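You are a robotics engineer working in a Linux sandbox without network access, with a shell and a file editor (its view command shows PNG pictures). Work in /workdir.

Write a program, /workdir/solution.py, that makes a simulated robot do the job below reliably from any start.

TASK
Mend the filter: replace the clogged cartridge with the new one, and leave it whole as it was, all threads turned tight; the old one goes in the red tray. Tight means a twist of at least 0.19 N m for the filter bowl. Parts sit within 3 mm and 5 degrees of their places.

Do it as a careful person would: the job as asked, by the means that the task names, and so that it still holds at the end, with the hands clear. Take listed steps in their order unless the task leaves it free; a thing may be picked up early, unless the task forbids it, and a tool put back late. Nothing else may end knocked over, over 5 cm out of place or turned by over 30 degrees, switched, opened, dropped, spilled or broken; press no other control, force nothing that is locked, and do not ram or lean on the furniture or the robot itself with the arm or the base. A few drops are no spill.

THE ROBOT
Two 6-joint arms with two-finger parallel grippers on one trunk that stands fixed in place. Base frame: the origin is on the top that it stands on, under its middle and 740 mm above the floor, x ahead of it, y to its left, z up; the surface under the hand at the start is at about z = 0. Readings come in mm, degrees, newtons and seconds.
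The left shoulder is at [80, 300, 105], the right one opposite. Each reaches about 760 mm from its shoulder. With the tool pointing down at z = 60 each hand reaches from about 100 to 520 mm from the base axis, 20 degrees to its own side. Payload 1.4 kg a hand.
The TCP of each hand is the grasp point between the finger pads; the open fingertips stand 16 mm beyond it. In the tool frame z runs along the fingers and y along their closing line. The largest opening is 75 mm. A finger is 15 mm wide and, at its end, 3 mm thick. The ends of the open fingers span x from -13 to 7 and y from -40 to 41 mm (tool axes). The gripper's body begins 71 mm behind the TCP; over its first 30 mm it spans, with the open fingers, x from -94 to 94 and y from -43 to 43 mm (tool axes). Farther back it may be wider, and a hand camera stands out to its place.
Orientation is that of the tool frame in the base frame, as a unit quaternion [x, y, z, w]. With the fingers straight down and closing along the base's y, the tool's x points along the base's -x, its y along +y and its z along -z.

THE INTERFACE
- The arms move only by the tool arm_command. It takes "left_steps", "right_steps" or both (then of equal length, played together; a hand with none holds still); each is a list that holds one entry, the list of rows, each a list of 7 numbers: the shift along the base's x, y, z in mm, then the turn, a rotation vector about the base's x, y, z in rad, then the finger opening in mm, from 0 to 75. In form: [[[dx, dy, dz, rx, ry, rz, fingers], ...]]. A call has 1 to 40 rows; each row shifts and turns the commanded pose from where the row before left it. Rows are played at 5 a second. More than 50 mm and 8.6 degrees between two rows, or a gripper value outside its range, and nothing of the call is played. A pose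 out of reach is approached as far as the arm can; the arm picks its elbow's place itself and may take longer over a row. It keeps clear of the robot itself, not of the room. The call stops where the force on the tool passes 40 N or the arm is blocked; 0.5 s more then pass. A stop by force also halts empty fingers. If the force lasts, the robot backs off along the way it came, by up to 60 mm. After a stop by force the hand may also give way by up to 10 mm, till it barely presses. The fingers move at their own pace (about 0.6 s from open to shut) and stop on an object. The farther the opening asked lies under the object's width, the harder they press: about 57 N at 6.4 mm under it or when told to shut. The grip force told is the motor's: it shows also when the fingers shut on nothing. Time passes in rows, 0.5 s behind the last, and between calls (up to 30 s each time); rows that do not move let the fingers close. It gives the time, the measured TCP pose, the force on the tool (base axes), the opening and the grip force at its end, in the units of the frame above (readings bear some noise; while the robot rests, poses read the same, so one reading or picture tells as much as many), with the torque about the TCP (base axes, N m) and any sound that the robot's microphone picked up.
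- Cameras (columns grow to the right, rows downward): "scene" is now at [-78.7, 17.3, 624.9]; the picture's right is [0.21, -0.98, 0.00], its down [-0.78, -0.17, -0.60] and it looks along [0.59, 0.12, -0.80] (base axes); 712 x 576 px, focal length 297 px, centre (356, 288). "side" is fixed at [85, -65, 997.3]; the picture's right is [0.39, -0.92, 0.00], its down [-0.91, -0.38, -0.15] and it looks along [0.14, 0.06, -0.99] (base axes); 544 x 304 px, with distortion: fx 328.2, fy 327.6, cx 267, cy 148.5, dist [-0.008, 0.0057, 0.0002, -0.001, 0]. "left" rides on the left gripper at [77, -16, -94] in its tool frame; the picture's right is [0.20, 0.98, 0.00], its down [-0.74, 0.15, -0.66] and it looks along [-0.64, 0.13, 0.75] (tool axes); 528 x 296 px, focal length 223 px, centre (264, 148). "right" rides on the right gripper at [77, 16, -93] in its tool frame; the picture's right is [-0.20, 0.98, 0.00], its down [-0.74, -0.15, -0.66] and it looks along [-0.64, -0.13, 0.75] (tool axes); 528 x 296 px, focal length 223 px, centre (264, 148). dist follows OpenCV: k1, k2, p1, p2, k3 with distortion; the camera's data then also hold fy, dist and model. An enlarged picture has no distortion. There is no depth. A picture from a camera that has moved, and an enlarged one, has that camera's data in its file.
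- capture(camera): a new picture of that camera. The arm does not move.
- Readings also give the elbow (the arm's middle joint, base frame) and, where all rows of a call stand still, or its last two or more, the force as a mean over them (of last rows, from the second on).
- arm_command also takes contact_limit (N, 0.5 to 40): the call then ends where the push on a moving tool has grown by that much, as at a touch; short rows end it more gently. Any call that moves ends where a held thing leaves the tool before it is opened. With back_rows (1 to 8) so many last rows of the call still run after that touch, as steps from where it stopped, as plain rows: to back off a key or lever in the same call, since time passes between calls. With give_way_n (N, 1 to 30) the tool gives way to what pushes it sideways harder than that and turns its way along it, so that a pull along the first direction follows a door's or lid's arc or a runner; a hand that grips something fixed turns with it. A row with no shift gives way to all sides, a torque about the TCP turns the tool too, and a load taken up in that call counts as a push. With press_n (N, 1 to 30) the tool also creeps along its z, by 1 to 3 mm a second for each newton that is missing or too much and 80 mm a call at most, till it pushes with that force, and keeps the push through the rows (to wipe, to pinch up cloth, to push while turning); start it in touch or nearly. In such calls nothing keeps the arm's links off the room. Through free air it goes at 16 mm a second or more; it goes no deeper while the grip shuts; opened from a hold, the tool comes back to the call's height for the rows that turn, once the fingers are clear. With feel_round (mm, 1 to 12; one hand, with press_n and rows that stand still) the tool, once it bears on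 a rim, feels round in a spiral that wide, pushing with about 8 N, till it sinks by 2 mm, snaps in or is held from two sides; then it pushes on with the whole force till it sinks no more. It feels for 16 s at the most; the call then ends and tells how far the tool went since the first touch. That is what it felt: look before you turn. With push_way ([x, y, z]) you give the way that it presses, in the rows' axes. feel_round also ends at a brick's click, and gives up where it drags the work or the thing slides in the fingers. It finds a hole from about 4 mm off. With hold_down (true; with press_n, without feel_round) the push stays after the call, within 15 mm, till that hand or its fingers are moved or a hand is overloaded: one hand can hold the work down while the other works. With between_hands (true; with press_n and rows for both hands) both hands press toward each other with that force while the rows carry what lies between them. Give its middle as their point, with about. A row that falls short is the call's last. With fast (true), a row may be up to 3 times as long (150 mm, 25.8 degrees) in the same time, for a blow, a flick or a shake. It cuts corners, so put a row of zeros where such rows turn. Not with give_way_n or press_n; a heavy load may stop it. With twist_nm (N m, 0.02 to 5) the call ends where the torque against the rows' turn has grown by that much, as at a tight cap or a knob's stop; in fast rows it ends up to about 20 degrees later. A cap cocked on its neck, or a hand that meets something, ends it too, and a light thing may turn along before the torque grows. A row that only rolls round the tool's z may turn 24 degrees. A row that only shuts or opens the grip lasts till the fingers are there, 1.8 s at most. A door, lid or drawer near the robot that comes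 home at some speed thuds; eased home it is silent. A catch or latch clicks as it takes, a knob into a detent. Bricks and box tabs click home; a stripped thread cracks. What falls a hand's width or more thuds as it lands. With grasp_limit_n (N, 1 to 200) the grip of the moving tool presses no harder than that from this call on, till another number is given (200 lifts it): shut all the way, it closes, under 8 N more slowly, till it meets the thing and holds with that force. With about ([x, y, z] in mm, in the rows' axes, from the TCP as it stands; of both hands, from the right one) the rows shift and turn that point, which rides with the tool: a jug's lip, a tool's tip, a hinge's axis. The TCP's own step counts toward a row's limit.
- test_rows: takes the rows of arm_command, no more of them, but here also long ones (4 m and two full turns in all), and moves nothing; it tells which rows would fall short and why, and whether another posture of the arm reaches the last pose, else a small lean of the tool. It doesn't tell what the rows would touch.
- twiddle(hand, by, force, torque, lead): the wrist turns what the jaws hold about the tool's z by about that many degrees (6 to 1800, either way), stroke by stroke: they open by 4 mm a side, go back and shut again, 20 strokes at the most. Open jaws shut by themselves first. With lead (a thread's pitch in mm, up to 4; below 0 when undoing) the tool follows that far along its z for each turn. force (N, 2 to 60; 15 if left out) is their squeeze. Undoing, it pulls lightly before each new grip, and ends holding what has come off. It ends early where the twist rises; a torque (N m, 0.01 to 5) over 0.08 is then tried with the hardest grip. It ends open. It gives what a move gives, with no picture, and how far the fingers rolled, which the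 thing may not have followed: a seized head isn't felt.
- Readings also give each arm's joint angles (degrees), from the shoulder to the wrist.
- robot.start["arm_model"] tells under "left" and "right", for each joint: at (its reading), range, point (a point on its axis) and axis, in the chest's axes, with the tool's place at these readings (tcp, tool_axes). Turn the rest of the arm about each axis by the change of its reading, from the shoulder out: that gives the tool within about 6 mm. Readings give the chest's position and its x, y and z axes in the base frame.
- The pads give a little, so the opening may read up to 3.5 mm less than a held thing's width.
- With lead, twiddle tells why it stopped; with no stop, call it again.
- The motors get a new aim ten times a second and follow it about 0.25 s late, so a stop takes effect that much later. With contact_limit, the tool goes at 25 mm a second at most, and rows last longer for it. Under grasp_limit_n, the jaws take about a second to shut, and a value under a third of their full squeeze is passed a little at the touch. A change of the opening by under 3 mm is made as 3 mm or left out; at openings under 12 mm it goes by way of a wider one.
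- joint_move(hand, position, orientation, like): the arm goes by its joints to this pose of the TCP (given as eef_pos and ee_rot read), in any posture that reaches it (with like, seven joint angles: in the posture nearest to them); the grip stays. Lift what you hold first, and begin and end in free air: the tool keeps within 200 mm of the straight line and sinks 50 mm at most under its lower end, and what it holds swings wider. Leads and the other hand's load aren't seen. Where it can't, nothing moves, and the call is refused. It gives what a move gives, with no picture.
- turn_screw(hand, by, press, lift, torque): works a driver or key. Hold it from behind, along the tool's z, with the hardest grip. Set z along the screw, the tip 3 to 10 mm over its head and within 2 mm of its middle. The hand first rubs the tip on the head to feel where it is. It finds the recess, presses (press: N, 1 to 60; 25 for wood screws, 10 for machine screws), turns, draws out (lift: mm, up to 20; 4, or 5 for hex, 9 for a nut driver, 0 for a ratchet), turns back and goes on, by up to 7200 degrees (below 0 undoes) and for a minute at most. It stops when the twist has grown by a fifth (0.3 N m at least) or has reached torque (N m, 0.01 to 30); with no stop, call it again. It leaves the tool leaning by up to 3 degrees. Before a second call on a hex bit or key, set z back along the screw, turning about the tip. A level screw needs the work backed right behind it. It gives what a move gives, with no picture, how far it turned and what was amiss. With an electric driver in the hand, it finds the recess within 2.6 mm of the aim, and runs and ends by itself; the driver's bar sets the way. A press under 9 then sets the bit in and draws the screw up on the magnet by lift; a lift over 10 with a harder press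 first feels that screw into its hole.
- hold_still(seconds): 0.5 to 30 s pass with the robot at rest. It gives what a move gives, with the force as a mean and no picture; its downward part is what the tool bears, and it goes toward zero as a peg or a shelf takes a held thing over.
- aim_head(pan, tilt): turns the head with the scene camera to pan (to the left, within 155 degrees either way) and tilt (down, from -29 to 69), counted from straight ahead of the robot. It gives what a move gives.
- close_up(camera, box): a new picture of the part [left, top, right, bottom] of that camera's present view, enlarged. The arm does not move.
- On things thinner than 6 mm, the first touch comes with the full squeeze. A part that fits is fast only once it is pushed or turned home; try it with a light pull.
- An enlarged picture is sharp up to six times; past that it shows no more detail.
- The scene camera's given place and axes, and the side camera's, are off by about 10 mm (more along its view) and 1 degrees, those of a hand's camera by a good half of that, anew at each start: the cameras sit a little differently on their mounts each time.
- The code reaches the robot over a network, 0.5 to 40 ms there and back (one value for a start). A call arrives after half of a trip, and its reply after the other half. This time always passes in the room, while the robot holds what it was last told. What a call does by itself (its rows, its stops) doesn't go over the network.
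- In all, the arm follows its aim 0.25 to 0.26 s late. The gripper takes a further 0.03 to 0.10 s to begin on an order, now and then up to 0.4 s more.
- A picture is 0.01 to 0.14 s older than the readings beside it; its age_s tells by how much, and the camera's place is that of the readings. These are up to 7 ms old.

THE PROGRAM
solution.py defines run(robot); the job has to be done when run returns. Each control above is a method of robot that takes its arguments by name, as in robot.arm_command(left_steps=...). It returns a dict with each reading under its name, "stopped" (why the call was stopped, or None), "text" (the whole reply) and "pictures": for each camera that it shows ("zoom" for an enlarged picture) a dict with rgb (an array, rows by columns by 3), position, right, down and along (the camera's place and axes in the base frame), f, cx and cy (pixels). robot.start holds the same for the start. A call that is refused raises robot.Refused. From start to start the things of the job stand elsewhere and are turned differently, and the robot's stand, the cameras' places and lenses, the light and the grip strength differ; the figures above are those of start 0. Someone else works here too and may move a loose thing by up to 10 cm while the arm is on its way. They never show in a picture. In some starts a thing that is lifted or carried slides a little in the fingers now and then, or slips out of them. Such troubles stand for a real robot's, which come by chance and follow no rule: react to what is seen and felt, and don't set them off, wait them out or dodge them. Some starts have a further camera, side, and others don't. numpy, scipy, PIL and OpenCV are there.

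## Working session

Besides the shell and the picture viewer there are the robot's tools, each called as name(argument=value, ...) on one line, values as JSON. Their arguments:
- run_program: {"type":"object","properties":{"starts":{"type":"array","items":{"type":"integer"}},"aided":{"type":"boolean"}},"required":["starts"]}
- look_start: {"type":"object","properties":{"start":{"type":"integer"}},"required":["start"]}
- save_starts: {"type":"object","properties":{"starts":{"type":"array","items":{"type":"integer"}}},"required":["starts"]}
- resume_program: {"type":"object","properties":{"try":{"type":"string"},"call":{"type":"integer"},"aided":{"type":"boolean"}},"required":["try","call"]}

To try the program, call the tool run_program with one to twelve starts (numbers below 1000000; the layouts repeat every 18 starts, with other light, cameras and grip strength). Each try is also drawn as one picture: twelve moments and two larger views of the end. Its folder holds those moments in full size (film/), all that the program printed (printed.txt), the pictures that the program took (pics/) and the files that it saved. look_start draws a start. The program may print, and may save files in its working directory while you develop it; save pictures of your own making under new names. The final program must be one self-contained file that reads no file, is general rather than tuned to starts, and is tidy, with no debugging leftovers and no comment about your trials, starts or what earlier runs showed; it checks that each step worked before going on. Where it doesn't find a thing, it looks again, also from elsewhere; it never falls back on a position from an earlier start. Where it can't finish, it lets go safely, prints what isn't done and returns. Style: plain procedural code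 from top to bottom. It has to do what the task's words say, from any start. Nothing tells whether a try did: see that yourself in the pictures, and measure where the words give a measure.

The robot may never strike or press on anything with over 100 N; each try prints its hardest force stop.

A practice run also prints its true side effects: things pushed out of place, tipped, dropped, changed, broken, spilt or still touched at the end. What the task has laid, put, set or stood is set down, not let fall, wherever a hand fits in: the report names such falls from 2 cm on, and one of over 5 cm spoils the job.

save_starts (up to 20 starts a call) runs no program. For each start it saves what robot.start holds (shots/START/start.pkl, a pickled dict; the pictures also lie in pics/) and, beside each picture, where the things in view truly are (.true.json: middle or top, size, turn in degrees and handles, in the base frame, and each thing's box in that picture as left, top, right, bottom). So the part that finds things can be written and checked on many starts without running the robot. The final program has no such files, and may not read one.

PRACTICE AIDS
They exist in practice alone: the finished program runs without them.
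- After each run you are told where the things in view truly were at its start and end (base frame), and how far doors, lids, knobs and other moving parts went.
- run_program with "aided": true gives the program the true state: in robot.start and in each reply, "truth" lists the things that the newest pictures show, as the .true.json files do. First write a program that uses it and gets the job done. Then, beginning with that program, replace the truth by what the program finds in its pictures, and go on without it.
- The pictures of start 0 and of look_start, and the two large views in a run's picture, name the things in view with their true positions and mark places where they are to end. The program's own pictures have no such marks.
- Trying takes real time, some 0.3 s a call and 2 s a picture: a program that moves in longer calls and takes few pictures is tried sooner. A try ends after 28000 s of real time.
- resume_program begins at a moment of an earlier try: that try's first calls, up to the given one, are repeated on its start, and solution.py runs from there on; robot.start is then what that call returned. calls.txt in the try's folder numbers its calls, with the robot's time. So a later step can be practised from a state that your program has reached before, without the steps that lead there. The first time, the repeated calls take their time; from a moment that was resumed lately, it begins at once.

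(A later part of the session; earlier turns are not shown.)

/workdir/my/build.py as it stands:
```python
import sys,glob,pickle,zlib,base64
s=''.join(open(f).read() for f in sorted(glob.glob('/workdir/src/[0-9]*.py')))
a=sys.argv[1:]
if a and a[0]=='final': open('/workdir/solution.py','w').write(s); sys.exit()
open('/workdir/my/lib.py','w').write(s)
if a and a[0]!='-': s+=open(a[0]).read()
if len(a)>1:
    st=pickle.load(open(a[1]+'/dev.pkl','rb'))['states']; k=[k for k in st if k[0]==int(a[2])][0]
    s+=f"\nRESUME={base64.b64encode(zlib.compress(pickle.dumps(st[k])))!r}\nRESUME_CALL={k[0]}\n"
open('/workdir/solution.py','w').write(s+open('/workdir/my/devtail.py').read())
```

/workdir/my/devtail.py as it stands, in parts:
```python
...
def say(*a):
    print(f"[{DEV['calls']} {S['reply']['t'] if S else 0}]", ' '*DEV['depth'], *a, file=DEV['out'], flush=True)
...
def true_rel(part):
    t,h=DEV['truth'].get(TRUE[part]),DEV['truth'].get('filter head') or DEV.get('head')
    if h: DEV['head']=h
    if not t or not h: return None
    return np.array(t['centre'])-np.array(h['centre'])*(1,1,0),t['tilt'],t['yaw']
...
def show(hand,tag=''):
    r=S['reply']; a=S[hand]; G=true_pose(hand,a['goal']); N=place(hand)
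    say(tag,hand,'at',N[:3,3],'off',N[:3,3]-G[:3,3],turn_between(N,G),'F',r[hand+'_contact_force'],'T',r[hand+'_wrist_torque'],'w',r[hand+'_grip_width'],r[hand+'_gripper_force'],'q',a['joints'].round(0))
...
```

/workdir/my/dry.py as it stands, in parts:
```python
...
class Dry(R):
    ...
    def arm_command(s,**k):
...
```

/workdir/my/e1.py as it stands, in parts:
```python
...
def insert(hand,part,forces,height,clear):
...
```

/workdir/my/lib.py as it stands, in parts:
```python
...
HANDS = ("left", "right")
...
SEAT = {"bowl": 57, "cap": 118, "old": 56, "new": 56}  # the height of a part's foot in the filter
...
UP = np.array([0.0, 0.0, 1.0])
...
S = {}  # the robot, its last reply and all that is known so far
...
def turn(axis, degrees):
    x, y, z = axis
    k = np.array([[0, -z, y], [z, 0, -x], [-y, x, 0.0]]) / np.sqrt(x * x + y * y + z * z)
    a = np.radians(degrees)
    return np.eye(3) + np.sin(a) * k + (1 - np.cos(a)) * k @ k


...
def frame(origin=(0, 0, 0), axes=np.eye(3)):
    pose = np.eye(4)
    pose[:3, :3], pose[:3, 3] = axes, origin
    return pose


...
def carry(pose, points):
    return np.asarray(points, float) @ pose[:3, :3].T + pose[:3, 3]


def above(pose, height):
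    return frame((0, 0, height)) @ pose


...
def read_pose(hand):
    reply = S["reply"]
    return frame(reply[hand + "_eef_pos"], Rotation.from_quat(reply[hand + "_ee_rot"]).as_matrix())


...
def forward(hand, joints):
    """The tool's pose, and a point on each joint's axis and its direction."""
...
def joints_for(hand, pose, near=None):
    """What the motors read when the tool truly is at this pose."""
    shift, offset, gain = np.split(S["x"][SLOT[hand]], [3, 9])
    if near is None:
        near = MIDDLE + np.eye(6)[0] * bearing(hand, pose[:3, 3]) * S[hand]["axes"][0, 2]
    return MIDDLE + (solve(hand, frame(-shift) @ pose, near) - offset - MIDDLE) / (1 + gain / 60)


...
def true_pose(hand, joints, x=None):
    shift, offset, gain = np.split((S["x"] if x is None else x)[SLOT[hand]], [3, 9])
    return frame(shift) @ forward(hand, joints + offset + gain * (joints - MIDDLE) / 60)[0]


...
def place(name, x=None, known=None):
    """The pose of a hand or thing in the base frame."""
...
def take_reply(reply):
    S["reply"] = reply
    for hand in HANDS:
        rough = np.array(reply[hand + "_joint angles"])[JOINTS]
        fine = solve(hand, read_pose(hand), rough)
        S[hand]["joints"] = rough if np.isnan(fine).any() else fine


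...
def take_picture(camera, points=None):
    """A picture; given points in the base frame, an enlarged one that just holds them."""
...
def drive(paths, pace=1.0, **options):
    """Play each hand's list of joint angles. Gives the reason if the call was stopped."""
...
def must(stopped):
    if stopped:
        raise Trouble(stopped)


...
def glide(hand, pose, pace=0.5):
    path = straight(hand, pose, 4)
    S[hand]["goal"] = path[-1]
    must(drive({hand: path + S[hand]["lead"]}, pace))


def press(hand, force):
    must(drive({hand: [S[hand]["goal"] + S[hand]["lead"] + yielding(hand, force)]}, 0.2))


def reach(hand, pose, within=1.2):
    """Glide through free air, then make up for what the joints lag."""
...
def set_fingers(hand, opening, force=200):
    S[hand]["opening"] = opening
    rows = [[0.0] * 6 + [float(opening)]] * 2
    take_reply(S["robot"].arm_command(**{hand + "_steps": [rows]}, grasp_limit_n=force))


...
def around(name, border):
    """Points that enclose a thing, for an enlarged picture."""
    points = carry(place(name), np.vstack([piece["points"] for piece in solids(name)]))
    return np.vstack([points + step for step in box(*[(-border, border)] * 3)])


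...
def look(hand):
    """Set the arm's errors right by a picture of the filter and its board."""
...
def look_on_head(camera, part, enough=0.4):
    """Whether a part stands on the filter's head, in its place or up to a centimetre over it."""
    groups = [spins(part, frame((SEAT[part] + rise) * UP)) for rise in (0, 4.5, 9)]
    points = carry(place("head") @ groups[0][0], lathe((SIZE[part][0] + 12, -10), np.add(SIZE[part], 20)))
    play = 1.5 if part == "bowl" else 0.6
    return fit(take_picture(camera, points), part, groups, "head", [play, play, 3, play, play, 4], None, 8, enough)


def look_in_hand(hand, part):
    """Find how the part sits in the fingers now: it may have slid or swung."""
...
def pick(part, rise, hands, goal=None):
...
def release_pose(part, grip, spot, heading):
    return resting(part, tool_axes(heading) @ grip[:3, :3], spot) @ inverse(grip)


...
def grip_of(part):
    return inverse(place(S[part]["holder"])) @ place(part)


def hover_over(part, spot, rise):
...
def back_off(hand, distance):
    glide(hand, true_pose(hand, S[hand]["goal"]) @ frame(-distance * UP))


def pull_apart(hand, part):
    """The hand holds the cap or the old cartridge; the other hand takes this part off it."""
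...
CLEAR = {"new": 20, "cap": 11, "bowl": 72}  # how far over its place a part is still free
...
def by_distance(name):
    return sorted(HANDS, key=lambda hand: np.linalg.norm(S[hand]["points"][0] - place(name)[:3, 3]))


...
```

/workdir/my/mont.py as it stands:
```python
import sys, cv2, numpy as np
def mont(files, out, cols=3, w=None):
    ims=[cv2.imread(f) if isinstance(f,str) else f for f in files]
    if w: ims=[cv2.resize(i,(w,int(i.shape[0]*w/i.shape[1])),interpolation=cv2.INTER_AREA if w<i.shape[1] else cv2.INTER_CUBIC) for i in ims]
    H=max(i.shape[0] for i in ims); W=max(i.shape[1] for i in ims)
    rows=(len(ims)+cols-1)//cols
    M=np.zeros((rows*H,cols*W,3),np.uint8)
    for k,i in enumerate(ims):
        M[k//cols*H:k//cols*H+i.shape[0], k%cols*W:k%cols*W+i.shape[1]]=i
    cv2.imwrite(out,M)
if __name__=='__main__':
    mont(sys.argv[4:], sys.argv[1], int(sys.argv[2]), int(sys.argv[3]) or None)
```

```bash
cd /workdir; for r in 018_start5 019_start0 019_start1; do echo == $r; awk '/> fit_part cap/{f=1} f{print} /take_stock|fit_part bowl/{if(f) exit}' runs/$r/log.txt | grep -v "> rest\|set_fingers" | cut -c1-190 | sed -n 8,24p; done; echo;  awk '/> fit_part new/{f=1} f{print} /fit_part cap/{if(f) exit}' runs/019_start5/log.txt | cut -c1-200 | tail -14
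```

```text
== 018_start5
[244 316.3]   observe 244 right ['cap'] share 0.99 [-0. -0.  0.] [-0. -0.  0.] cap: est [ 120.9 -181.    46.6] tilt 1.5 ERR [-0.1  1.  -0.4] true tilt 1
[244 316.3]   observe 244 right ['cap'] share 1.00 [ 0.   0.  -0.1] [-0.  0. -0.] cap: est [ 120.9 -181.1   46.5] tilt 1.9 ERR [-0.1  0.9 -0.5] true tilt 1
[246 320.2]   observe 246 right ['head', 'board'] share 0.98 [ 0.8 -1.1 -1.4] [-0.3  0.1 -0.1]
[247 320.2]   observe 247 right ['cap'] share 1.00 [ 0. -0. -0.] [-0.  0.  0.] cap: est [  1.8  -6.3 142.2] tilt 3.4 ERR [ 0.8 -2.3  0.2] true tilt 3
[247 320.2]   observe 247 right ['cap'] share 0.97 [ 0. -0.  0.] [-0. -0.  0.] cap: est [  2.6  -5.4 140.6] tilt 0.5 ERR [ 1.6 -1.4 -1.4] true tilt 3
[250 322.9]   reach(3) right at [251.4 -54.7 147.7] off [-0.1 -0.3  0.6] [ 0.1 -0.1  0.1] F [0.9, -0.2, -0.4] T [0.03, 0.01, -0.03] w 38.4 47.1 q [54.  9. 88. 72. 92. -1.]
[252 324.9]   press(1) right at [251.2 -53.9 140.2] off [-0.3  0.4  4. ] [ 0.6 -0.6  0.2] F [-0.2, -1.1, 5.0] T [0.0, 0.05, 0.02] w 38.4 46.7 q [54.  9. 90. 69. 92. -1.]
[253 325.9]   press(1) right at [251.5 -54.3 139.1] off [0.1 0.  2.9] [ 0.5 -0.5  0.2] F [1.2, 0.7, 9.1] T [-0.06, 0.02, -0.06] w 38.4 46.6 q [54.  9. 91. 69. 92. -1.]
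[254 326.9]   press(1) right at [251.6 -54.3 136.2] off [0.2 0.  0.1] [-0.1 -0.   0.1] F [-0.1, 1.2, 11.2] T [0.05, 0.05, -0.02] w 38.4 46.6 q [54.  9. 91. 69. 92. -1.]
[255 327.8]   press(1) right at [250.6 -53.8 135.5] off [-0.8  0.5 -0.6] [0.  0.  0.3] F [0.3, 0.1, 15.8] T [0.0, 0.08, -0.01] w 38.4 47.1 q [54.  9. 91. 69. 92. -1.]
[256 328.8]   press(1) right at [249.9 -53.5 135.3] off [-1.5  0.8 -0.8] [-0.   0.1  0.1] F [0.8, 0.0, 21.6] T [0.04, 0.1, 0.0] w 38.4 46.7 q [54.  9. 91. 69. 92. -1.]
[257 329.7]   press(1) right at [249.4 -54.7 132.9] off [-2.1 -0.3 -3.2] [-0.1  0.6  0. ] F [1.0, 0.2, 25.7] T [0.1, 0.09, 0.01] w 38.4 46.2 q [54.  9. 91. 69. 92. -1.]
[258 332.0]   press(1) right at [251.4 -54.1 136.5] off [-0.   0.2  0.4] [ 0.3 -0.1 -0.2] F [-0.3, -1.8, 2.2] T [0.04, 0.01, 0.05] w 38.4 46.5 q [54.  9. 91. 69. 92. -1.]
[261 334.3]   observe 261 right ['head', 'board'] share 0.99 [-0.7  0.5 -0.3] [-0.   0.1  0.1]
[262 334.3]   observe 262 right ['cap'] share 0.81 [ 0.2 -0.2  0. ] [ 0.  0. -0.] cap: est [ -0.3   0.4 126.3] tilt 0.5 ERR [ 0.7 -1.6  0.3] true tilt 0
[262 334.3]   observe 262 right ['cap'] share 0.80 [ 0.2 -0.2  0.1] [ 0.  0. -0.] cap: est [ -0.4   0.3 126.5] tilt 0.4 ERR [ 0.6 -1.7  0.5] true tilt 0
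[262 334.3]   observe 262 right ['cap'] share 0.78 [ 0.2 -0.2  0.2] [ 0.   0.1 -0. ] cap: est [ -0.4   0.2 126.7] tilt 0.3 ERR [ 0.6 -1.8  0.7] true tilt 0
== 019_start0
[222 299.9]   observe 222 right ['cap'] share 1.00 [ 0. -0. -0.] [-0.  -0.   0.1] cap: est [  21.5 -274.6   34.5] tilt 2.4 ERR [ 0.5 -0.6 -0.5] true tilt 4
[222 299.9]   observe 222 right ['cap'] share 0.98 [-0.  -0.1  0.1] [-0.  -0.   0.1] cap: est [  22.4 -274.4   33.3] tilt 0.9 ERR [ 1.4 -0.4 -1.7] true tilt 4
[224 304.1]   observe 224 right ['head', 'board'] share 0.98 [-0.3 -1.2 -1.2] [-0.4  0.2  0.1]
[225 304.1]   observe 225 right ['cap'] share 0.91 [ 0.  0. -0.] [-0.  0.  0.] cap: est [  1.1  -3.5 149.6] tilt 1.8 ERR [ 0.1 -1.5 -0.4] true tilt 3
[225 304.1]   observe 225 right ['cap'] share 0.89 [ 0.  0. -0.] [ 0. -0.  0.] cap: est [  1.   -3.6 149.9] tilt 2.5 ERR [-0.  -1.6 -0.1] true tilt 3
[230 308.3]   reach(5) right at [242.7   1.4 151. ] off [-0.9 -0.6 -0.1] [-0.1  0.1  0.1] F [0.1, -0.4, -0.2] T [0.02, -0.02, 0.01] w 38.8 45.7 q [58. 20. 73. 76. 91. -2.]
[232 310.4]   press(1) right at [243.    2.1 147.7] off [-0.6  0.1  7.6] [ 0.9 -0.5 -0. ] F [-0.8, -0.7, 5.4] T [-0.09, -0.04, -0.02] w 38.8 45.0 q [58. 19. 75. 74. 91. -2.]
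[233 311.3]   press(1) right at [242.6   2.6 146.8] off [-1.   0.6  6.8] [ 0.8 -0.6  0.1] F [-0.3, -0.7, 9.4] T [-0.11, -0.01, 0.02] w 38.8 45.7 q [58. 19. 75. 74. 91. -2.]
[234 312.2]   press(1) right at [242.9   2.4 146.4] off [-0.7  0.4  6.3] [ 0.9 -0.5  0.1] F [0.6, 1.1, 15.9] T [-0.18, -0.02, -0.03] w 38.8 45.6 q [58. 19. 76. 74. 91. -2.]
[235 313.1]   press(1) right at [242.8   2.4 146. ] off [-0.8  0.4  6. ] [ 0.8 -0.6  0.2] F [0.6, 0.1, 20.2] T [-0.18, -0.09, 0.03] w 38.8 45.2 q [58. 19. 76. 74. 91. -2.]
[236 314.0]   press(1) right at [241.8   1.7 142.9] off [-1.8 -0.3  2.9] [ 0.2 -0.5  0.3] F [0.6, 1.6, 24.3] T [-0.2, -0.13, -0.01] w 39.1 47.3 q [58. 19. 76. 74. 91. -2.]
[237 314.9]   press(1) right at [243.4   0.8 139.4] off [-0.2 -1.2 -0.7] [-0.3 -0.3  0.3] F [-0.1, 0.2, 26.3] T [-0.2, -0.21, 0.0] w 39.1 47.1 q [58. 20. 76. 73. 91. -3.]
[238 317.5]   press(1) right at [244.7   1.2 145.4] off [ 1.1 -0.8  5.3] [ 0.4 -0.6  0.1] F [1.1, 1.4, 5.3] T [-0.11, 0.01, -0.02] w 39.1 46.5 q [58. 19. 75. 74. 91. -3.]
[240 318.4]   observe 240 right ['head', 'board'] share 0.94 [ 0.7 -0.2 -0. ] [-0.  -0.1 -0. ]
[241 318.4]   observe 241 right ['cap'] share 0.91 [ 0.  0. -0.] [-0. -0. -0.] cap: est [  1.2   0.1 143.7] tilt 4.4 ERR [ 0.2 -0.9 -1.3] true tilt 7
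[241 318.4]   observe 241 right ['cap'] share 0.90 [0. 0. 0.] [-0. -0. -0.] cap: est [  1.   -0.3 144.3] tilt 5.3 ERR [-0.  -1.3 -0.7] true tilt 7
[244 321.3]   reach(3) right at [243.1   0.1 151.4] off [ 0.3 -0.4  0.7] [ 0.2 -0.   0.2] F [1.1, 1.1, 0.1] T [-0.03, 0.02, -0.04] w 39.1 47.1 q [57. 16. 79. 70. 90. -3.]
== 019_start1
[229 305.6]   observe 229 right ['cap'] share 1.00 [-0.1 -0.   0.1] [-0.  0.  0.] cap: est [122.3 -91.1  45.6] tilt 0.8 ERR [-1.7  1.9  0.6] true tilt 1
[229 305.6]   observe 229 right ['cap'] share 1.00 [-0.1 -0.   0.1] [-0.  0.  0.] cap: est [122.3 -91.1  45.6] tilt 0.8 ERR [-1.7  1.9  0.6] true tilt 1
[231 309.4]   observe 231 right ['head', 'board'] share 0.96 [ 0.8 -0.6 -0.4] [-0.2 -0.1 -0.2]
[232 309.4]   observe 232 right ['cap'] share 0.93 [ 0. -0. -0.] [-0. -0.  0.] cap: est [  3.4  -4.5 144.7] tilt 2.3 ERR [-0.6 -1.5 -0.3] true tilt 1
[232 309.4]   observe 232 right ['cap'] share 0.93 [ 0. -0. -0.] [-0. -0.  0.] cap: est [  3.4  -4.5 144.7] tilt 2.3 ERR [-0.6 -1.5 -0.3] true tilt 1
[234 311.5]   reach(2) right at [308.   -4.9 149.3] off [ 0.2 -0.2  0.3] [-0.1 -0.1 -0.3] F [-0.8, -1.4, -1.0] T [0.04, 0.0, -0.02] w 38.1 51.8 q [49. 21. 74. 72. 88.  1.]
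[236 313.6]   press(1) right at [307.7  -4.8 146.2] off [-0.1 -0.   8.2] [ 0.9 -0.9 -0.1] F [2.1, 1.4, 6.5] T [-0.09, 0.06, 0.01] w 38.1 51.5 q [49. 19. 77. 69. 88.  1.]
[237 314.5]   press(1) right at [308.3  -5.  145.4] off [ 0.5 -0.3  7.4] [ 0.9 -0.8 -0.2] F [-0.1, -0.8, 9.1] T [-0.01, 0.09, 0.01] w 38.1 51.9 q [49. 19. 77. 69. 88.  1.]
[238 315.6]   press(1) right at [308.7  -4.6 144.3] off [0.9 0.1 6.3] [ 0.8 -0.8  0. ] F [-0.7, -0.3, 12.2] T [-0.05, 0.08, -0.03] w 38.1 51.5 q [49. 19. 77. 69. 88.  1.]
[239 316.8]   press(1) right at [309.1  -4.2 142.6] off [1.3 0.6 4.6] [ 0.6 -0.9 -0.3] F [0.5, 0.9, 17.5] T [-0.13, 0.01, 0.01] w 38.1 52.4 q [49. 20. 77. 69. 88.  1.]
[240 317.9]   press(1) right at [310.4  -4.2 139.1] off [2.6 0.6 1.1] [ 0.3 -1.  -0.4] F [0.0, 1.0, 20.6] T [-0.08, -0.02, 0.0] w 38.1 51.8 q [49. 20. 78. 68. 89.  1.]
[241 319.1]   press(1) right at [309.5  -5.  137.2] off [ 1.7 -0.3 -0.8] [-0.1 -0.9 -0.1] F [0.1, -0.7, 25.3] T [-0.03, -0.04, 0.01] w 38.1 51.8 q [49. 20. 78. 68. 89.  1.]
[242 321.8]   press(1) right at [309.6  -2.8 141.2] off [1.8 1.9 3.2] [ 0.7 -0.9 -0.1] F [-0.5, 0.3, 0.4] T [-0.01, 0.0, 0.0] w 38.1 52.1 q [49. 20. 77. 68. 88.  1.]
[245 324.1]   observe 245 right ['head', 'board'] share 0.95 [-0.8  0.6  0.1] [0.1 0.1 0.1]
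[246 324.1]   observe 246 right ['cap'] share 0.32 [0. 0. 0.] [0. 0. 0.] cap: est [  0.1   0.  126. ] tilt 0.0 ERR [-1.9 -4.  -4. ] true tilt 18
[246 324.1]   observe 246 right ['cap'] share 0.36 [0. 0. 0.] [0. 0. 0.] cap: est [  0.1   0.  130.5] tilt 0.0 ERR [-1.9 -4.   0.5] true tilt 18
[246 324.1]   observe 246 right ['cap'] share 0.30 [0. 0. 0.] [0. 0. 0.] cap: est [  0.1   0.  135. ] tilt 0.0 ERR [-1.9 -4.   5. ] true tilt 18

[203 292.1]   observe 203 right ['head', 'board'] share 0.99 [-1.5 -0.  -1.4] [-0.3  0.2  0.3]
[204 292.1]   observe 204 right ['new'] share 0.84 [-0. -0.  0.] [-0.  0.  0.] new: est [ -2.2  -1.7 120.3] tilt 0.9 ERR [-0.2 -0.7  1.3] true tilt 1
[204 292.1]   observe 204 right ['new'] share 0.84 [-0. -0.  0.] [-0.  0.  0.] new: est [ -2.2  -1.7 120.3] tilt 0.9 ERR [-0.2 -0.7  1.3] true tilt 1
[207 294.8]   reach(3) right at [254.1 -54.4 135.2] off [ 0.1 -0.6 -0.1] [ 0.   0.1 -0.3] F [0.9, 1.2, -0.7] T [-0.05, 0.01, 0.0] w 31.1 22.1 q [54. 10. 90. 69. 92. -1.]
[210 297.3]   press(1) right at [253.7 -55.4 116.7] off [-0.3 -1.6  1.5] [-0.1  0.1 -0.3] F [0.4, 1.0, 5.3] T [-0.03, 0.08, -0.03] w 31.1 22.0 q [54. 10. 95. 65. 92. -1.]
[211 298.3]   press(1) right at [253.5 -55.3 116.5] off [-0.5 -1.4  1.2] [ 0.1  0.3 -0.3] F [0.2, 0.3, 6.1] T [0.01, 0.1, -0.01] w 31.1 22.1 q [54. 10. 95. 65. 92. -1.]
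[212 299.2]   press(1) right at [252.7 -54.7 116.1] off [-1.4 -0.8  0.8] [-0.1  0.3 -0.3] F [1.0, -0.9, 10.2] T [0.04, 0.08, 0.05] w 31.1 21.9 q [54. 10. 95. 65. 92. -1.]
[213 300.5]   press(1) right at [253.6 -55.  117.1] off [-0.5 -1.1  1.8] [-0.   0.2 -0.4] F [-0.1, 0.7, 2.9] T [0.02, 0.02, 0.0] w 31.1 21.6 q [54. 10. 94. 65. 92. -1.]
[214 301.6]   set_fingers(1) right at [254.3 -54.4 115.7] off [ 0.2 -0.6  0.4] [-0.   0.2 -0.4] F [-0.6, 0.4, 0.7] T [-0.01, 0.03, -0.01] w 58.2 0.1 q [54. 10. 95. 65. 92. -1.]
[216 303.0]   observe 216 right ['head', 'board'] share 1.00 [ 0.4  0.3 -0.3] [-0.  -0.1 -0. ]
[217 303.0]   observe 217 right ['new'] share 0.73 [-0.   0.2 -0.1] [-0. -0.  0.] new: est [ 0.2 -1.  92.4] tilt 0.6 ERR [-0.8  0.   1.4] true tilt 0
[217 303.0]   observe 217 right ['new'] share 0.74 [ 0.   0.2 -0. ] [-0. -0.  0.] new: est [ 0.1 -1.1 92.7] tilt 0.6 ERR [-0.9 -0.1  1.7] true tilt 0
[217 303.0]   observe 217 right ['new'] share 0.76 [0.  0.2 0.1] [-0.  0. -0.] new: est [ 0.  -1.1 92.9] tilt 0.5 ERR [-1.  -0.1  1.9] true tilt 0
[217 303.0]  > fit_part cap 118
```

```bash
cd /workdir; cat > my/e32.py <<'E'


def resumed():
    part='cap'; height=SEAT[part]; rise=CLEAR[part]+8
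    hand = pick(part, 30, by_distance("tray")[::-1], (carry(place("head"), height * UP), rise))
    look_in_hand(hand, part)
    heading = hover_over(part, carry(place("head"), height * UP), rise)
    look(hand); look_in_hand(hand, part)
    pose = release_pose(part, grip_of(part), carry(place("head"), (MISS[0],MISS[1], height)), heading)
    reach(hand, above(pose, CLEAR[part]), 1)
    glide(hand, above(pose, 7), 0.2); show(hand,'touch')
    take_picture(hand); say(true_rel('cap'),true_rel('new'))
    way=forward(hand,joints_for(hand,pose))[0][:3,3]-forward(hand,joints_for(hand,above(pose,10)))[0][:3,3]; way/=np.linalg.norm(way)
    a=S[hand]['aim']; say('aim',a[:3,3],'read',read_pose(hand)[:3,3])
    take_reply(S['robot'].arm_command(**{hand+'_steps':[[[0.]*7]*3]},press_n=22,feel_round=5,push_way=[float(v) for v in way]))
    show(hand,'felt'); say('read',read_pose(hand)[:3,3]); say(S['reply']['text'])
    take_picture(hand); say(true_rel('cap'),true_rel('new'))
    set_fingers(hand,66); say('read',read_pose(hand)[:3,3])
    take_picture(hand); say(true_rel('cap'),true_rel('new'))
    take_reply(S['robot'].arm_command(**{hand+'_steps':[[[0,0,10,0,0,0,66]]*3]})); say('read',read_pose(hand)[:3,3])
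    take_picture(hand); say(true_rel('cap'),true_rel('new'))
MISS=(2.5,0)
E
python3 my/build.py my/e32.py runs/019_start5 217
```

```text
(no output)
```

resume_program(try="019_start5", call=217, aided=true)

```text
start 5: the program ran to its end; ended at 340 s after 25 calls; force stops 0; side effects: none; picture: runs/025_start5/film.png
truly, at the start (base frame, mm): new cartridge middle [343.0, -153.0, 47.0], turned 153.0 degrees; centring cap middle [250.0, -50.0, 126.0], turned -90.0 degrees; filter bowl middle [250.0, -50.0, 98.0], turned -90.0 degrees; clogged cartridge middle [250.0, -50.0, 91.0], turned -90.0 degrees; scrap tray top [260.0, 155.0, 16.0], turned -90.0 degrees; yellow t-shirt middle [476.0, 406.0, 35.0], its own corners (two of the hem, then the upper outer ends) [[572.0, 420.0, 2.0], [485.0, 440.0, 2.0], [400.0, 473.0, 1.0], [515.0, 319.0, 1.0]], the middle of its top edge [390.0, 356.0, 9.0], 22% lying open; teal t-shirt middle [389.0, -458.0, 29.0], its own corners (two of the hem, then the upper outer ends) [[443.0, -442.0, 1.0], [431.0, -505.0, 1.0], [397.0, -558.0, 2.0], [344.0, -442.0, 1.0]], the middle of its top edge [394.0, -512.0, 27.0], 21% lying open; red tray middle [260.0, 155.0, 27.0], turned -90.0 degrees; filter parts board middle [295.0, -50.0, 12.0], turned -90.0 degrees; filter leaflet middle [572.0, -48.0, 133.0], turned -87.0 degrees; filter head middle [250.0, -50.0, 42.0], turned -90.0 degrees
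truly, at the end (base frame, mm): new cartridge middle [251.0, -50.0, 91.0], turned -180.0 degrees; centring cap middle [252.0, -50.0, 128.0], turned -86.0 degrees; filter bowl middle [282.0, -291.0, 53.0], turned 174.0 degrees; clogged cartridge middle [261.0, 155.0, 51.0], turned 84.0 degrees; scrap tray top [260.0, 155.0, 16.0], turned -90.0 degrees; filter head middle [251.0, -50.0, 42.0], turned -90.0 degrees; filter parts board middle [295.0, -50.0, 12.0], turned -90.0 degrees; red tray middle [260.0, 155.0, 27.0], turned -90.0 degrees; yellow t-shirt middle [476.0, 406.0, 35.0], its own corners (two of the hem, then the upper outer ends) [[572.0, 420.0, 2.0], [485.0, 440.0, 2.0], [400.0, 473.0, 1.0], [515.0, 319.0, 1.0]], the middle of its top edge [390.0, 356.0, 9.0], 22% lying open; filter leaflet middle [572.0, -48.0, 133.0], turned -87.0 degrees; teal t-shirt middle [389.0, -458.0, 29.0], its own corners (two of the hem, then the upper outer ends) [[443.0, -442.0, 1.0], [431.0, -505.0, 1.0], [397.0, -558.0, 2.0], [344.0, -442.0, 1.0]], the middle of its top edge [394.0, -512.0, 27.0], 21% lying open
```

```bash
cd /workdir; cut -c1-400 runs/025_start5/log.txt | tail -38 | grep -v "^left_\|^chest\|^head"
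```

```text
[234 320.0]  reach(2) right at [255.6 -55.4 147.3] off [0.1 0.  0.3] [-0.  -0.1 -0.1] F [0.6, 0.9, 1.2] T [-0.02, 0.04, -0.03] w 38.4 47.0 q [54. 10. 87. 72. 92. -2.]
[235 320.7]  touch right at [255.5 -55.2 145. ] off [0.  0.3 2. ] [ 0.1 -0.3 -0.2] F [0.4, 1.7, 2.4] T [-0.04, 0.0, -0.03] w 38.4 47.1 q [54. 10. 88. 72. 92. -2.]
[236 320.7]  (array([  1.,   2., 134.]), 1, -88.0) (array([ 1., -1., 91.]), 0, 178.0)
[236 320.7]  aim [255.9 -48.  142.6] read [254.4 -48.  146.7]
[237 320.7]  TEXT ['the right tool went since the first touch: [0.5, -8.5, -5.2]']
[237 338.0]  felt right at [254.4 -63.  139.4] off [-1.  -7.6 -3.7] [ 3.1 -1.3  0.2] F [0.4, -0.1, 6.1] T [0.02, 0.05, 0.04] w 38.4 46.4 q [52.  6. 94. 67. 91. -3.]
[237 338.0]  read [253.8 -55.9 140.8]
[237 338.0]  t: 338.0
right_eef_pos: [253.8, -55.9, 140.8]
right_ee_rot: [-0.461, 0.88, 0.044, 0.109]
right_contact_force: [0.4, -0.1, 6.1]
right_mean force: [-0.5, -0.18, 8.98]
right_wrist_torque: [0.02, 0.05, 0.04]
right_grip_width: 38.4
right_gripper_force: 46.4
right_joint angles: [52.3, 5.9, 0.0, 94.0, 66.7, 90.7, -3.1]
right_elbow: [89.1, -263.1, 368.0]
right joints allow a turn about the tool's z of: [120.0, -120.0]
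the right tool went since the first touch: [0.5, -8.5, -5.2]
[238 338.0]  (array([  2.,  -6., 129.]), 3, -86.0) (array([ 0., -3., 92.]), 5, -180.0)
[239 339.2]  set_fingers(1) right at [252.6 -66.5 133.2] off [ -2.8 -11.   -9.8] [ 2.  -0.8  0.2] F [-0.3, -0.8, -0.1] T [0.04, 0.01, 0.01] w 66.2 0.1 q [52.  6. 95. 67. 91. -3.]
[239 339.2]  read [252.1 -59.4 134.6]
[240 339.2]  (array([  1.,   0., 128.]), 8, -86.0) (array([ 0.,  0., 91.]), 0, -180.0)
[241 340.3]  read [250.6 -62.5 160. ]
[242 340.3]  (array([  1.,   0., 128.]), 8, -86.0) (array([ 0.,  0., 91.]), 0, -180.0)
[242 340.3]  real 80.23948860168457 cpu 1.408119643
```

```bash
cd /workdir; grep -n "> pull_apart\|> remove_cap" runs/019_start5/log.txt; cat > my/e33.py <<'E'


def resumed():
    pull_apart('right','old')
    for h in HANDS: show(h)
    take_picture('left', around('cap', 6)); take_picture('scene', around('cap', 10))
    p=true_pose('right',S['right']['goal']); c=place('cap')[:3,3]
    back_off('left',30)
    take_picture('left', around('cap', 6)); take_picture('right', around('old', 4))
E
python3 my/build.py my/e33.py runs/019_start5 $(grep "> pull_apart" runs/019_start5/log.txt | head -1 | sed 's/\[\([0-9]*\) .*/\1/'); grep "> pull_apart" runs/019_start5/log.txt
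```

```text
106:[123 207.7]  > remove_cap
121:[134 218.5]   > pull_apart right old
[134 218.5]   > pull_apart right old
```

resume_program(try="019_start5", call=134, aided=true)

```text
start 5: the program ran to its end; ended at 249 s after 31 calls; force stops 0; side effects: old cartridge is still touched; centring cap is still touched; picture: runs/026_start5/film.png
truly, at the start (base frame, mm): new cartridge middle [343.0, -153.0, 47.0], turned 153.0 degrees; centring cap middle [250.0, -50.0, 126.0], turned -90.0 degrees; filter bowl middle [250.0, -50.0, 98.0], turned -90.0 degrees; clogged cartridge middle [250.0, -50.0, 91.0], turned -90.0 degrees; scrap tray top [260.0, 155.0, 16.0], turned -90.0 degrees; yellow t-shirt middle [476.0, 406.0, 35.0], its own corners (two of the hem, then the upper outer ends) [[572.0, 420.0, 2.0], [485.0, 440.0, 2.0], [400.0, 473.0, 1.0], [515.0, 319.0, 1.0]], the middle of its top edge [390.0, 356.0, 9.0], 22% lying open; teal t-shirt middle [389.0, -458.0, 29.0], its own corners (two of the hem, then the upper outer ends) [[443.0, -442.0, 1.0], [431.0, -505.0, 1.0], [397.0, -558.0, 2.0], [344.0, -442.0, 1.0]], the middle of its top edge [394.0, -512.0, 27.0], 21% lying open; red tray middle [260.0, 155.0, 27.0], turned -90.0 degrees; filter parts board middle [295.0, -50.0, 12.0], turned -90.0 degrees; filter leaflet middle [572.0, -48.0, 133.0], turned -87.0 degrees; filter head middle [250.0, -50.0, 42.0], turned -90.0 degrees
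truly, at the end (base frame, mm): new cartridge middle [343.0, -153.0, 47.0], turned 153.0 degrees; centring cap middle [255.0, -67.0, 215.0], turned -177.0 degrees; filter bowl middle [282.0, -291.0, 53.0], turned 174.0 degrees; clogged cartridge middle [244.0, 84.0, 214.0], turned -178.0 degrees; scrap tray top [260.0, 155.0, 16.0], turned -90.0 degrees; filter head middle [251.0, -50.0, 42.0], turned -90.0 degrees; red tray middle [260.0, 155.0, 27.0], turned -90.0 degrees; filter parts board middle [295.0, -50.0, 12.0], turned -90.0 degrees; filter leaflet middle [572.0, -48.0, 133.0], turned -87.0 degrees; yellow t-shirt middle [476.0, 406.0, 35.0], its own corners (two of the hem, then the upper outer ends) [[572.0, 420.0, 2.0], [485.0, 440.0, 2.0], [400.0, 473.0, 1.0], [515.0, 319.0, 1.0]], the middle of its top edge [390.0, 356.0, 9.0], 22% lying open; teal t-shirt middle [389.0, -458.0, 29.0], its own corners (two of the hem, then the upper outer ends) [[443.0, -442.0, 1.0], [431.0, -505.0, 1.0], [397.0, -558.0, 2.0], [344.0, -442.0, 1.0]], the middle of its top edge [394.0, -512.0, 27.0], 21% lying open
```

```bash
cd /workdir; d=$(ls -d runs/026*); ls $d/pics | tail -5; python3 - <<'E'
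import glob,cv2,sys
sys.path.insert(0,'/workdir/my')
from mont import mont
f=sorted(glob.glob('/workdir/runs/026*/pics/*.png'))[-4:]
mont([cv2.resize(cv2.imread(x),(640,400)) for x in f],'/workdir/my/m.png',2)
E
```

```text
193_zoom.png
195_zoom.json
195_zoom.png
196_zoom.json
196_zoom.png
```

View /workdir/my/m.png

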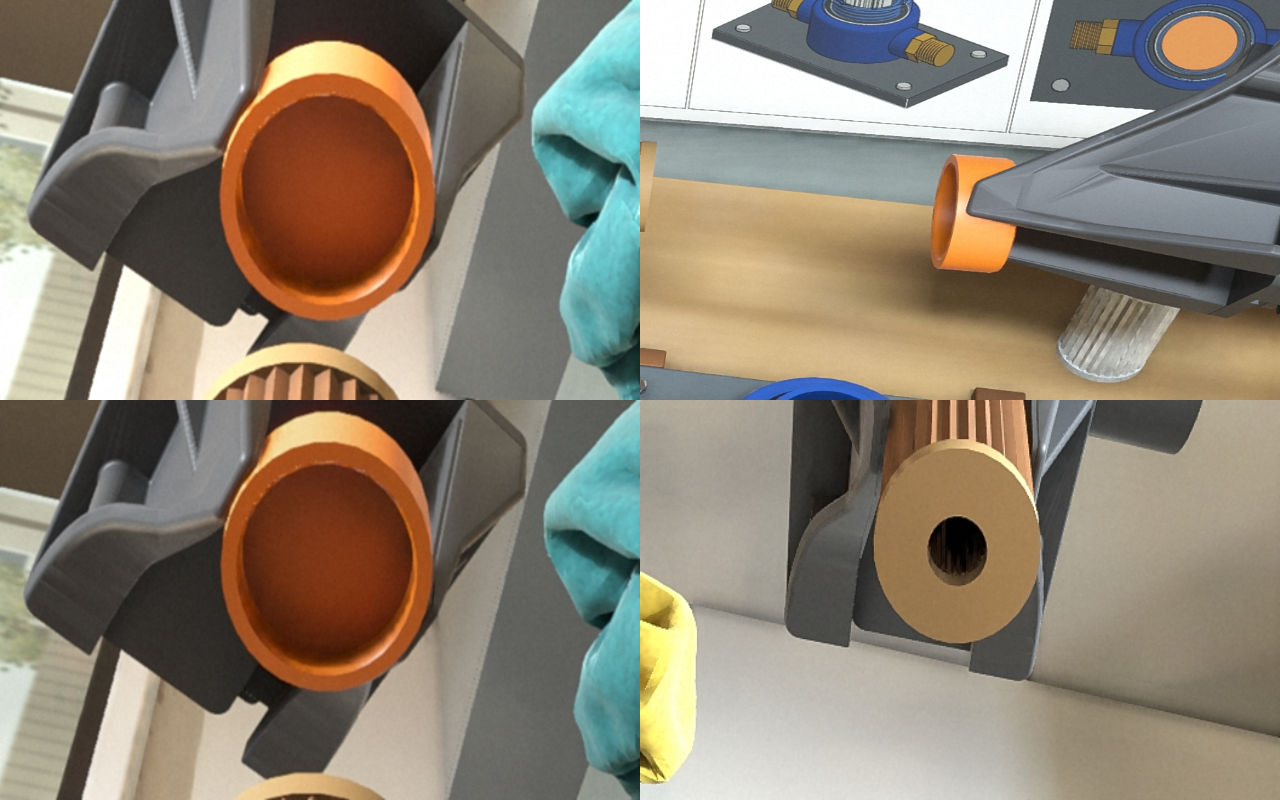

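```bash
cd /workdir; cat > my/e32.py <<'E'


def tilted(pose, part, heading, ahead, height, tilt):
    foot=(pose@grip_of(part))[:3,3]; way=turn(UP,heading)[:,0]
    return frame(foot+ahead*way+height*UP, turn(np.cross(UP,way),-tilt))@frame(-foot)@pose
def resumed():
    part='cap'; height=SEAT[part]; rise=CLEAR[part]+8
    hand = pick(part, 30, by_distance("tray")[::-1], (carry(place("head"), height * UP), rise))
    look_in_hand(hand, part)
    heading = hover_over(part, carry(place("head"), height * UP), rise)
    for miss in MISS:
        look(hand); look_in_hand(hand, part)
        m=turn(UP,heading)@(*miss,0)
        pose = release_pose(part, grip_of(part), carry(place("head"), (0,0,height))+m, heading)
        reach(hand, tilted(pose,part,heading,-4,16,14), 1)
        out=[]
        for a,z,t in STEPS:
            glide(hand, tilted(pose,part,heading,a,z,t), 0.2)
            take_picture(hand); c,n=true_rel('cap'),true_rel('new')
            out.append(f"{c[0]}/{c[1]} new {n[0][:2]}/{n[1]}")
        press(hand,-3*UP); take_picture(hand); c,n=true_rel('cap'),true_rel('new')
        say('TRIAL',miss,' | '.join(out),'END',c[:2],n[:2],'h %.1f'%(place(hand)[2,3]-pose[2,3]))
        glide(hand, above(pose,rise),0.3)
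STEPS=((-4,5,14),(3,4,14),(2,2,0),(0,0,0))
MISS=((0,0),(2.5,0),(-2.5,0),(0,2.5),(0,-2.5),(2,2),(-2,2),(2,-2),(-2,-2),(0,4),(0,-4),(4,0),(-4,0))
E
python3 my/build.py my/e32.py runs/019_start5 217
```

```text
(no output)
```

resume_program(try="019_start5", call=217, aided=true)

```text
start 5: the program ran to its end; ended at 460 s after 219 calls; force stops 0; side effects: centring cap is still touched; picture: runs/027_start5/film.png
truly, at the start (base frame, mm): new cartridge middle [343.0, -153.0, 47.0], turned 153.0 degrees; centring cap middle [250.0, -50.0, 126.0], turned -90.0 degrees; filter bowl middle [250.0, -50.0, 98.0], turned -90.0 degrees; clogged cartridge middle [250.0, -50.0, 91.0], turned -90.0 degrees; scrap tray top [260.0, 155.0, 16.0], turned -90.0 degrees; yellow t-shirt middle [476.0, 406.0, 35.0], its own corners (two of the hem, then the upper outer ends) [[572.0, 420.0, 2.0], [485.0, 440.0, 2.0], [400.0, 473.0, 1.0], [515.0, 319.0, 1.0]], the middle of its top edge [390.0, 356.0, 9.0], 22% lying open; teal t-shirt middle [389.0, -458.0, 29.0], its own corners (two of the hem, then the upper outer ends) [[443.0, -442.0, 1.0], [431.0, -505.0, 1.0], [397.0, -558.0, 2.0], [344.0, -442.0, 1.0]], the middle of its top edge [394.0, -512.0, 27.0], 21% lying open; red tray middle [260.0, 155.0, 27.0], turned -90.0 degrees; filter parts board middle [295.0, -50.0, 12.0], turned -90.0 degrees; filter leaflet middle [572.0, -48.0, 133.0], turned -87.0 degrees; filter head middle [250.0, -50.0, 42.0], turned -90.0 degrees
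truly, at the end (base frame, mm): new cartridge middle [251.0, -50.0, 103.0], turned -176.0 degrees; centring cap middle [251.0, -49.0, 139.0], turned -86.0 degrees; filter bowl middle [282.0, -291.0, 53.0], turned 174.0 degrees; clogged cartridge middle [261.0, 155.0, 51.0], turned 84.0 degrees; scrap tray top [260.0, 155.0, 16.0], turned -90.0 degrees; filter head middle [251.0, -50.0, 42.0], turned -90.0 degrees; filter parts board middle [295.0, -50.0, 12.0], turned -90.0 degrees; red tray middle [260.0, 155.0, 27.0], turned -90.0 degrees; yellow t-shirt middle [476.0, 406.0, 35.0], its own corners (two of the hem, then the upper outer ends) [[572.0, 420.0, 2.0], [485.0, 440.0, 2.0], [400.0, 473.0, 1.0], [515.0, 319.0, 1.0]], the middle of its top edge [390.0, 356.0, 9.0], 22% lying open; filter leaflet middle [572.0, -48.0, 133.0], turned -87.0 degrees; teal t-shirt middle [389.0, -458.0, 29.0], its own corners (two of the hem, then the upper outer ends) [[443.0, -442.0, 1.0], [431.0, -505.0, 1.0], [397.0, -558.0, 2.0], [344.0, -442.0, 1.0]], the middle of its top edge [394.0, -512.0, 27.0], 21% lying open
```

```bash
cd /workdir; grep "TRIAL\|Trace\|TROUB\|STOP" runs/027_start5/log.txt | sed 's/array//g; s/\.  */ /g; s/\.\]/]/g; s/  */ /g' | cut -c1-300
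```

```text
[247 329.6] TRIAL (0, 0) [ -5 -4 134]/12 new [ 1 -1]/0 | [ -3 -1 135]/12 new [1 1]/3 | [ -1 1 135]/1 new [2 1]/4 | [ -1 1 135]/1 new [2 1]/4 END (([ -3., 0., 134]), 1) (([ 1., 0., 91]), 2) h 7.7
[261 339.1] TRIAL (2.5, 0) [ -3 -1 135]/12 new [0 0]/0 | [ 0 1 135]/12 new [1 1]/3 | [ 3 1 134]/2 new [2 0]/3 | [ 2 1 134]/2 new [2 0]/3 END (([ 2., 0., 134]), 2) (([ 2., 0., 92]), 3) h 7.3
[275 348.6] TRIAL (-2.5, 0) [ -5 -5 133]/12 new [0 0]/0 | [ -3 -3 133]/12 new [1 0]/1 | [ -1 0 134]/1 new [1 1]/2 | [ -1 0 134]/1 new [1 1]/2 END (([ -2., 0., 134]), 1) (([ 1., 1., 91]), 2) h 7.3
[291 359.4] TRIAL (0, 2.5) [ -7 -4 134]/11 new [1 0]/0 | [ -5 -2 135]/11 new [1 1]/2 | [ -3 1 135]/2 new [1 1]/3 | [ -3 1 135]/2 new [1 1]/3 END (([ -4., 1., 135]), 2) (([ 1., 1., 91]), 2) h 7.0
[309 372.3] TRIAL (0, -2.5) [ -2 -5 134]/13 new [0 0]/0 | [ -1 -2 135]/13 new [1 2]/3 | [ 0 -1 135]/1 new [1 1]/3 | [ 0 -2 134]/1 new [0 1]/1 END (([ 0., -2., 134]), 1) (([ 0., 1., 91]), 1) h 7.2
[326 383.8] TRIAL (2, 2) [ -4 -3 134]/10 new [1 0]/0 | [ -2 -1 135]/10 new [1 1]/3 | [ 0 3 135]/3 new [1 2]/5 | [ 0 2 135]/3 new [1 2]/4 END (([ 0., 2., 135]), 3) (([ 1., 2., 92]), 4) h 6.9
[340 393.3] TRIAL (-2, 2) [ -7 -7 133]/8 new [ 0 -1]/1 | [ -4 -4 133]/8 new [0 0]/0 | [ -2 1 135]/5 new [1 2]/3 | [ -2 1 135]/4 new [1 2]/4 END (([ -2., 2., 135]), 4) (([ 1., 2., 92]), 4) h 6.3
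[355 403.6] TRIAL (2, -2) [ -3 -5 133]/10 new [ 0 -1]/0 | [ 0 -1 134]/11 new [1 1]/4 | [ 2 2 135]/2 new [2 2]/6 | [ 1 1 135]/2 new [1 1]/5 END (([ 0., -1., 135]), 3) (([ 1., 1., 92]), 3) h 6.9
[371 414.7] TRIAL (-2, -2) [ -6 -10 133]/11 new [ 0 -1]/0 | [ -3 -6 134]/11 new [0 0]/1 | [ 0 -2 135]/2 new [1 0]/1 | [ 0 -2 135]/2 new [1 0]/1 END (([ 0., -2., 134]), 1) (([ 1., 1., 91]), 1) h 6.5
[386 425.0] TRIAL (0, 4) [ -9 -4 135]/12 new [1 0]/0 | [ -6 -1 136]/12 new [1 1]/3 | [ -5 2 135]/2 new [1 1]/2 | [ -5 1 134]/2 new [1 1]/2 END (([ -5., 1., 134]), 2) (([ 0., 1., 91]), 2) h 6.9
[402 436.1] TRIAL (0, -4) [ 0 -5 136]/13 new [0 1]/0 | [ 1 -3 136]/13 new [1 1]/2 | [ 3 0 134]/1 new [0 1]/1 | [ 3 -1 134]/0 new [0 1]/0 END (([ 3., -1., 134]), 0) (([ 0., 1., 91]), 0) h 7.4
[417 446.3] TRIAL (4, 0) [ -2 -2 132]/12 new [0 1]/0 | [ 1 2 131]/12 new [1 1]/2 | [ 5 7 131]/1 new [2 3]/7 | [ 5 7 131]/1 new [2 3]/7 END (([ 4., 7., 131]), 1) (([ 2., 3., 93]), 7) h 4.2
[435 458.9] TRIAL (-4, 0) [ -5 -6 131]/13 new [-2 -3]/7 | [ -4 -4 129]/13 new [-1 -1]/2 | [ 4 6 130]/2 new [2 3]/9 | [ 4 6 130]/2 new [2 3]/8 END (([ 0., 1., 128]), 1) (([ 0., 0., 92]), 2) h -0.2
```

```bash
cd /workdir; cat > my/e32.py <<'E'


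def tilted(pose, part, low, ahead, height, tilt):
    foot=(pose@grip_of(part))[:3,3]; way=turn(UP,low)[:,0]
    return frame(foot+ahead*way+height*UP, turn(np.cross(UP,way),tilt))@frame(-foot)@pose
def sweep(hand,poses,pace):
    path=[S[hand]['goal']]
    for p in poses: path.append(joints_for(hand,p,path[-1]))
    S[hand]['goal']=path[-1]; must(drive({hand:np.array(path[1:])+S[hand]['lead']},pace))
def rel(hand,heading):
    take_picture(hand); c,n=true_rel('cap'),true_rel('new'); d=turn(UP,-heading)@(c[0]-n[0])
    return f"{d}/{c[1]} n{n[1]}"
def resumed():
    part='cap'; height=SEAT[part]; rise=CLEAR[part]+12
    hand = pick(part, 30, by_distance("tray")[::-1], (carry(place("head"), height * UP), rise))
    look_in_hand(hand, part)
    heading = hover_over(part, carry(place("head"), height * UP), rise)
    for miss in MISS:
      for var in VARS:
        look(hand); look_in_hand(hand, part); ok=look_on_head(hand,'new')
        m=turn(UP,heading)@(*miss,0); top=carry(place('new'),70*UP); top[2]=place('head')[2,3]+height
        pose = release_pose(part, grip_of(part), top+m, heading); back=heading+180; out=[]
        if var=='A':
            reach(hand,above(pose,15),1.5); reach(hand,above(pose,10.5),.7); out.append(rel(hand,heading)); glide(hand,above(pose,3),.2)
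        if var=='B':
            reach(hand,tilted(pose,part,back,2,20,20),1.5); reach(hand,tilted(pose,part,back,2,16.5,20),.8); out.append(rel(hand,heading))
            glide(hand,tilted(pose,part,back,2,3,20),.2); glide(hand,tilted(pose,part,back,0,0,20),.2); out.append(rel(hand,heading)); glide(hand,above(pose,3),.3)
        if var=='C':
            reach(hand,above(pose,15),1.5); reach(hand,above(pose,10.5),.7); out.append(rel(hand,heading)); glide(hand,above(pose,3),.2)
            out.append('h%.1f'%(place(hand)[2,3]-pose[2,3]))
            sweep(hand,[tilted(pose,part,back+a,0,2,11) for a in range(0,541,30)]+[above(pose,3)],.5)
        say('TRIAL',var,miss,ok,*out,'END',rel(hand,heading),'h %.1f'%(place(hand)[2,3]-pose[2,3]))
        glide(hand, above(pose,rise),0.3)
        take_picture(hand)
        if true_rel('new')[0][2]>95:
            say('TRIAL lifted'); glide(hand,above(pose,2),.2); glide(hand,tilted(pose,part,back,0,6,10),.3); glide(hand,tilted(pose,part,back,0,rise,10),.3); take_picture(hand)
            if true_rel('new')[0][2]>95: return
VARS='ABC'
MISS=((0,0),(1.5,0),(-1.5,0),(0,1.5),(0,-1.5),(2,2),(-2,2),(2,-2),(-2,-2))
E
python3 my/build.py my/e32.py runs/019_start5 217
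```

```text
(no output)
```

resume_program(try="019_start5", call=217, aided=true)

```text
start 5: the program ran to its end; ended at 356 s after 61 calls; force stops 0; side effects: centring cap is still touched; picture: runs/028_start5/film.png
truly, at the start (base frame, mm): new cartridge middle [343.0, -153.0, 47.0], turned 153.0 degrees; centring cap middle [250.0, -50.0, 126.0], turned -90.0 degrees; filter bowl middle [250.0, -50.0, 98.0], turned -90.0 degrees; clogged cartridge middle [250.0, -50.0, 91.0], turned -90.0 degrees; scrap tray top [260.0, 155.0, 16.0], turned -90.0 degrees; yellow t-shirt middle [476.0, 406.0, 35.0], its own corners (two of the hem, then the upper outer ends) [[572.0, 420.0, 2.0], [485.0, 440.0, 2.0], [400.0, 473.0, 1.0], [515.0, 319.0, 1.0]], the middle of its top edge [390.0, 356.0, 9.0], 22% lying open; teal t-shirt middle [389.0, -458.0, 29.0], its own corners (two of the hem, then the upper outer ends) [[443.0, -442.0, 1.0], [431.0, -505.0, 1.0], [397.0, -558.0, 2.0], [344.0, -442.0, 1.0]], the middle of its top edge [394.0, -512.0, 27.0], 21% lying open; red tray middle [260.0, 155.0, 27.0], turned -90.0 degrees; filter parts board middle [295.0, -50.0, 12.0], turned -90.0 degrees; filter leaflet middle [572.0, -48.0, 133.0], turned -87.0 degrees; filter head middle [250.0, -50.0, 42.0], turned -90.0 degrees
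truly, at the end (base frame, mm): new cartridge middle [252.0, -49.0, 112.0], turned 179.0 degrees; centring cap middle [249.0, -54.0, 148.0], turned -89.0 degrees; filter bowl middle [282.0, -291.0, 53.0], turned 174.0 degrees; clogged cartridge middle [261.0, 155.0, 51.0], turned 84.0 degrees; scrap tray top [260.0, 155.0, 16.0], turned -90.0 degrees; filter head middle [251.0, -50.0, 42.0], turned -90.0 degrees; filter parts board middle [295.0, -50.0, 12.0], turned -90.0 degrees; red tray middle [260.0, 155.0, 27.0], turned -90.0 degrees; yellow t-shirt middle [476.0, 406.0, 35.0], its own corners (two of the hem, then the upper outer ends) [[572.0, 420.0, 2.0], [485.0, 440.0, 2.0], [400.0, 473.0, 1.0], [515.0, 319.0, 1.0]], the middle of its top edge [390.0, 356.0, 9.0], 22% lying open; filter leaflet middle [572.0, -48.0, 133.0], turned -87.0 degrees; teal t-shirt middle [389.0, -458.0, 29.0], its own corners (two of the hem, then the upper outer ends) [[443.0, -442.0, 1.0], [431.0, -505.0, 1.0], [397.0, -558.0, 2.0], [344.0, -442.0, 1.0]], the middle of its top edge [394.0, -512.0, 27.0], 21% lying open
```

```bash
cd /workdir; grep "TRIAL\|Trace\|TROUB\|STOP" runs/028_start5/log.txt | sed 's/array//g; s/\.  */ /g; s/\.\]/]/g; s/  */ /g' | cut -c1-300
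```

```text
[244 325.8] TRIAL A (0, 0) True [-1.2 1.6 46 ]/2 n0 END [-0.6 0.8 39 ]/2 n0 h 4.1
[258 336.0] TRIAL B (0, 0) True [-6.2 1.4 50 ]/18 n0 [-3.6 -0.3 39 ]/19 n0 END [ 0 0 42]/0 n2 h 7.5
[272 350.8] TRIAL C (0, 0) True [-1.4 0.2 45 ]/1 n0 h7.8 END [ 0 0 36]/0 n2 h 2.0
[274 352.0] TRIAL lifted
```

```bash
cd /workdir; python3 - <<'E'
s=open('my/e32.py').read()
s=s[:s.index("VARS='ABC'")]+"VARS='C'\nMISS=[(round(r*np.cos(2.2*i),1),round(r*np.sin(2.2*i),1)) for i,r in enumerate((5,5,4.5,4.5,4,4,3.5,3.5,3,3,2.5,2.5,2,2))]\n"
s=s.replace("""            say('TRIAL lifted'); glide(hand,above(pose,2),.2); glide(hand,tilted(pose,part,back,0,6,10),.3); glide(hand,tilted(pose,part,back,0,rise,10),.3); take_picture(hand)
            if true_rel('new')[0][2]>95: return""","            return")
open('my/e32.py','w').write(s)
E
python3 my/build.py my/e32.py runs/019_start5 217
```

```text
(no output)
```

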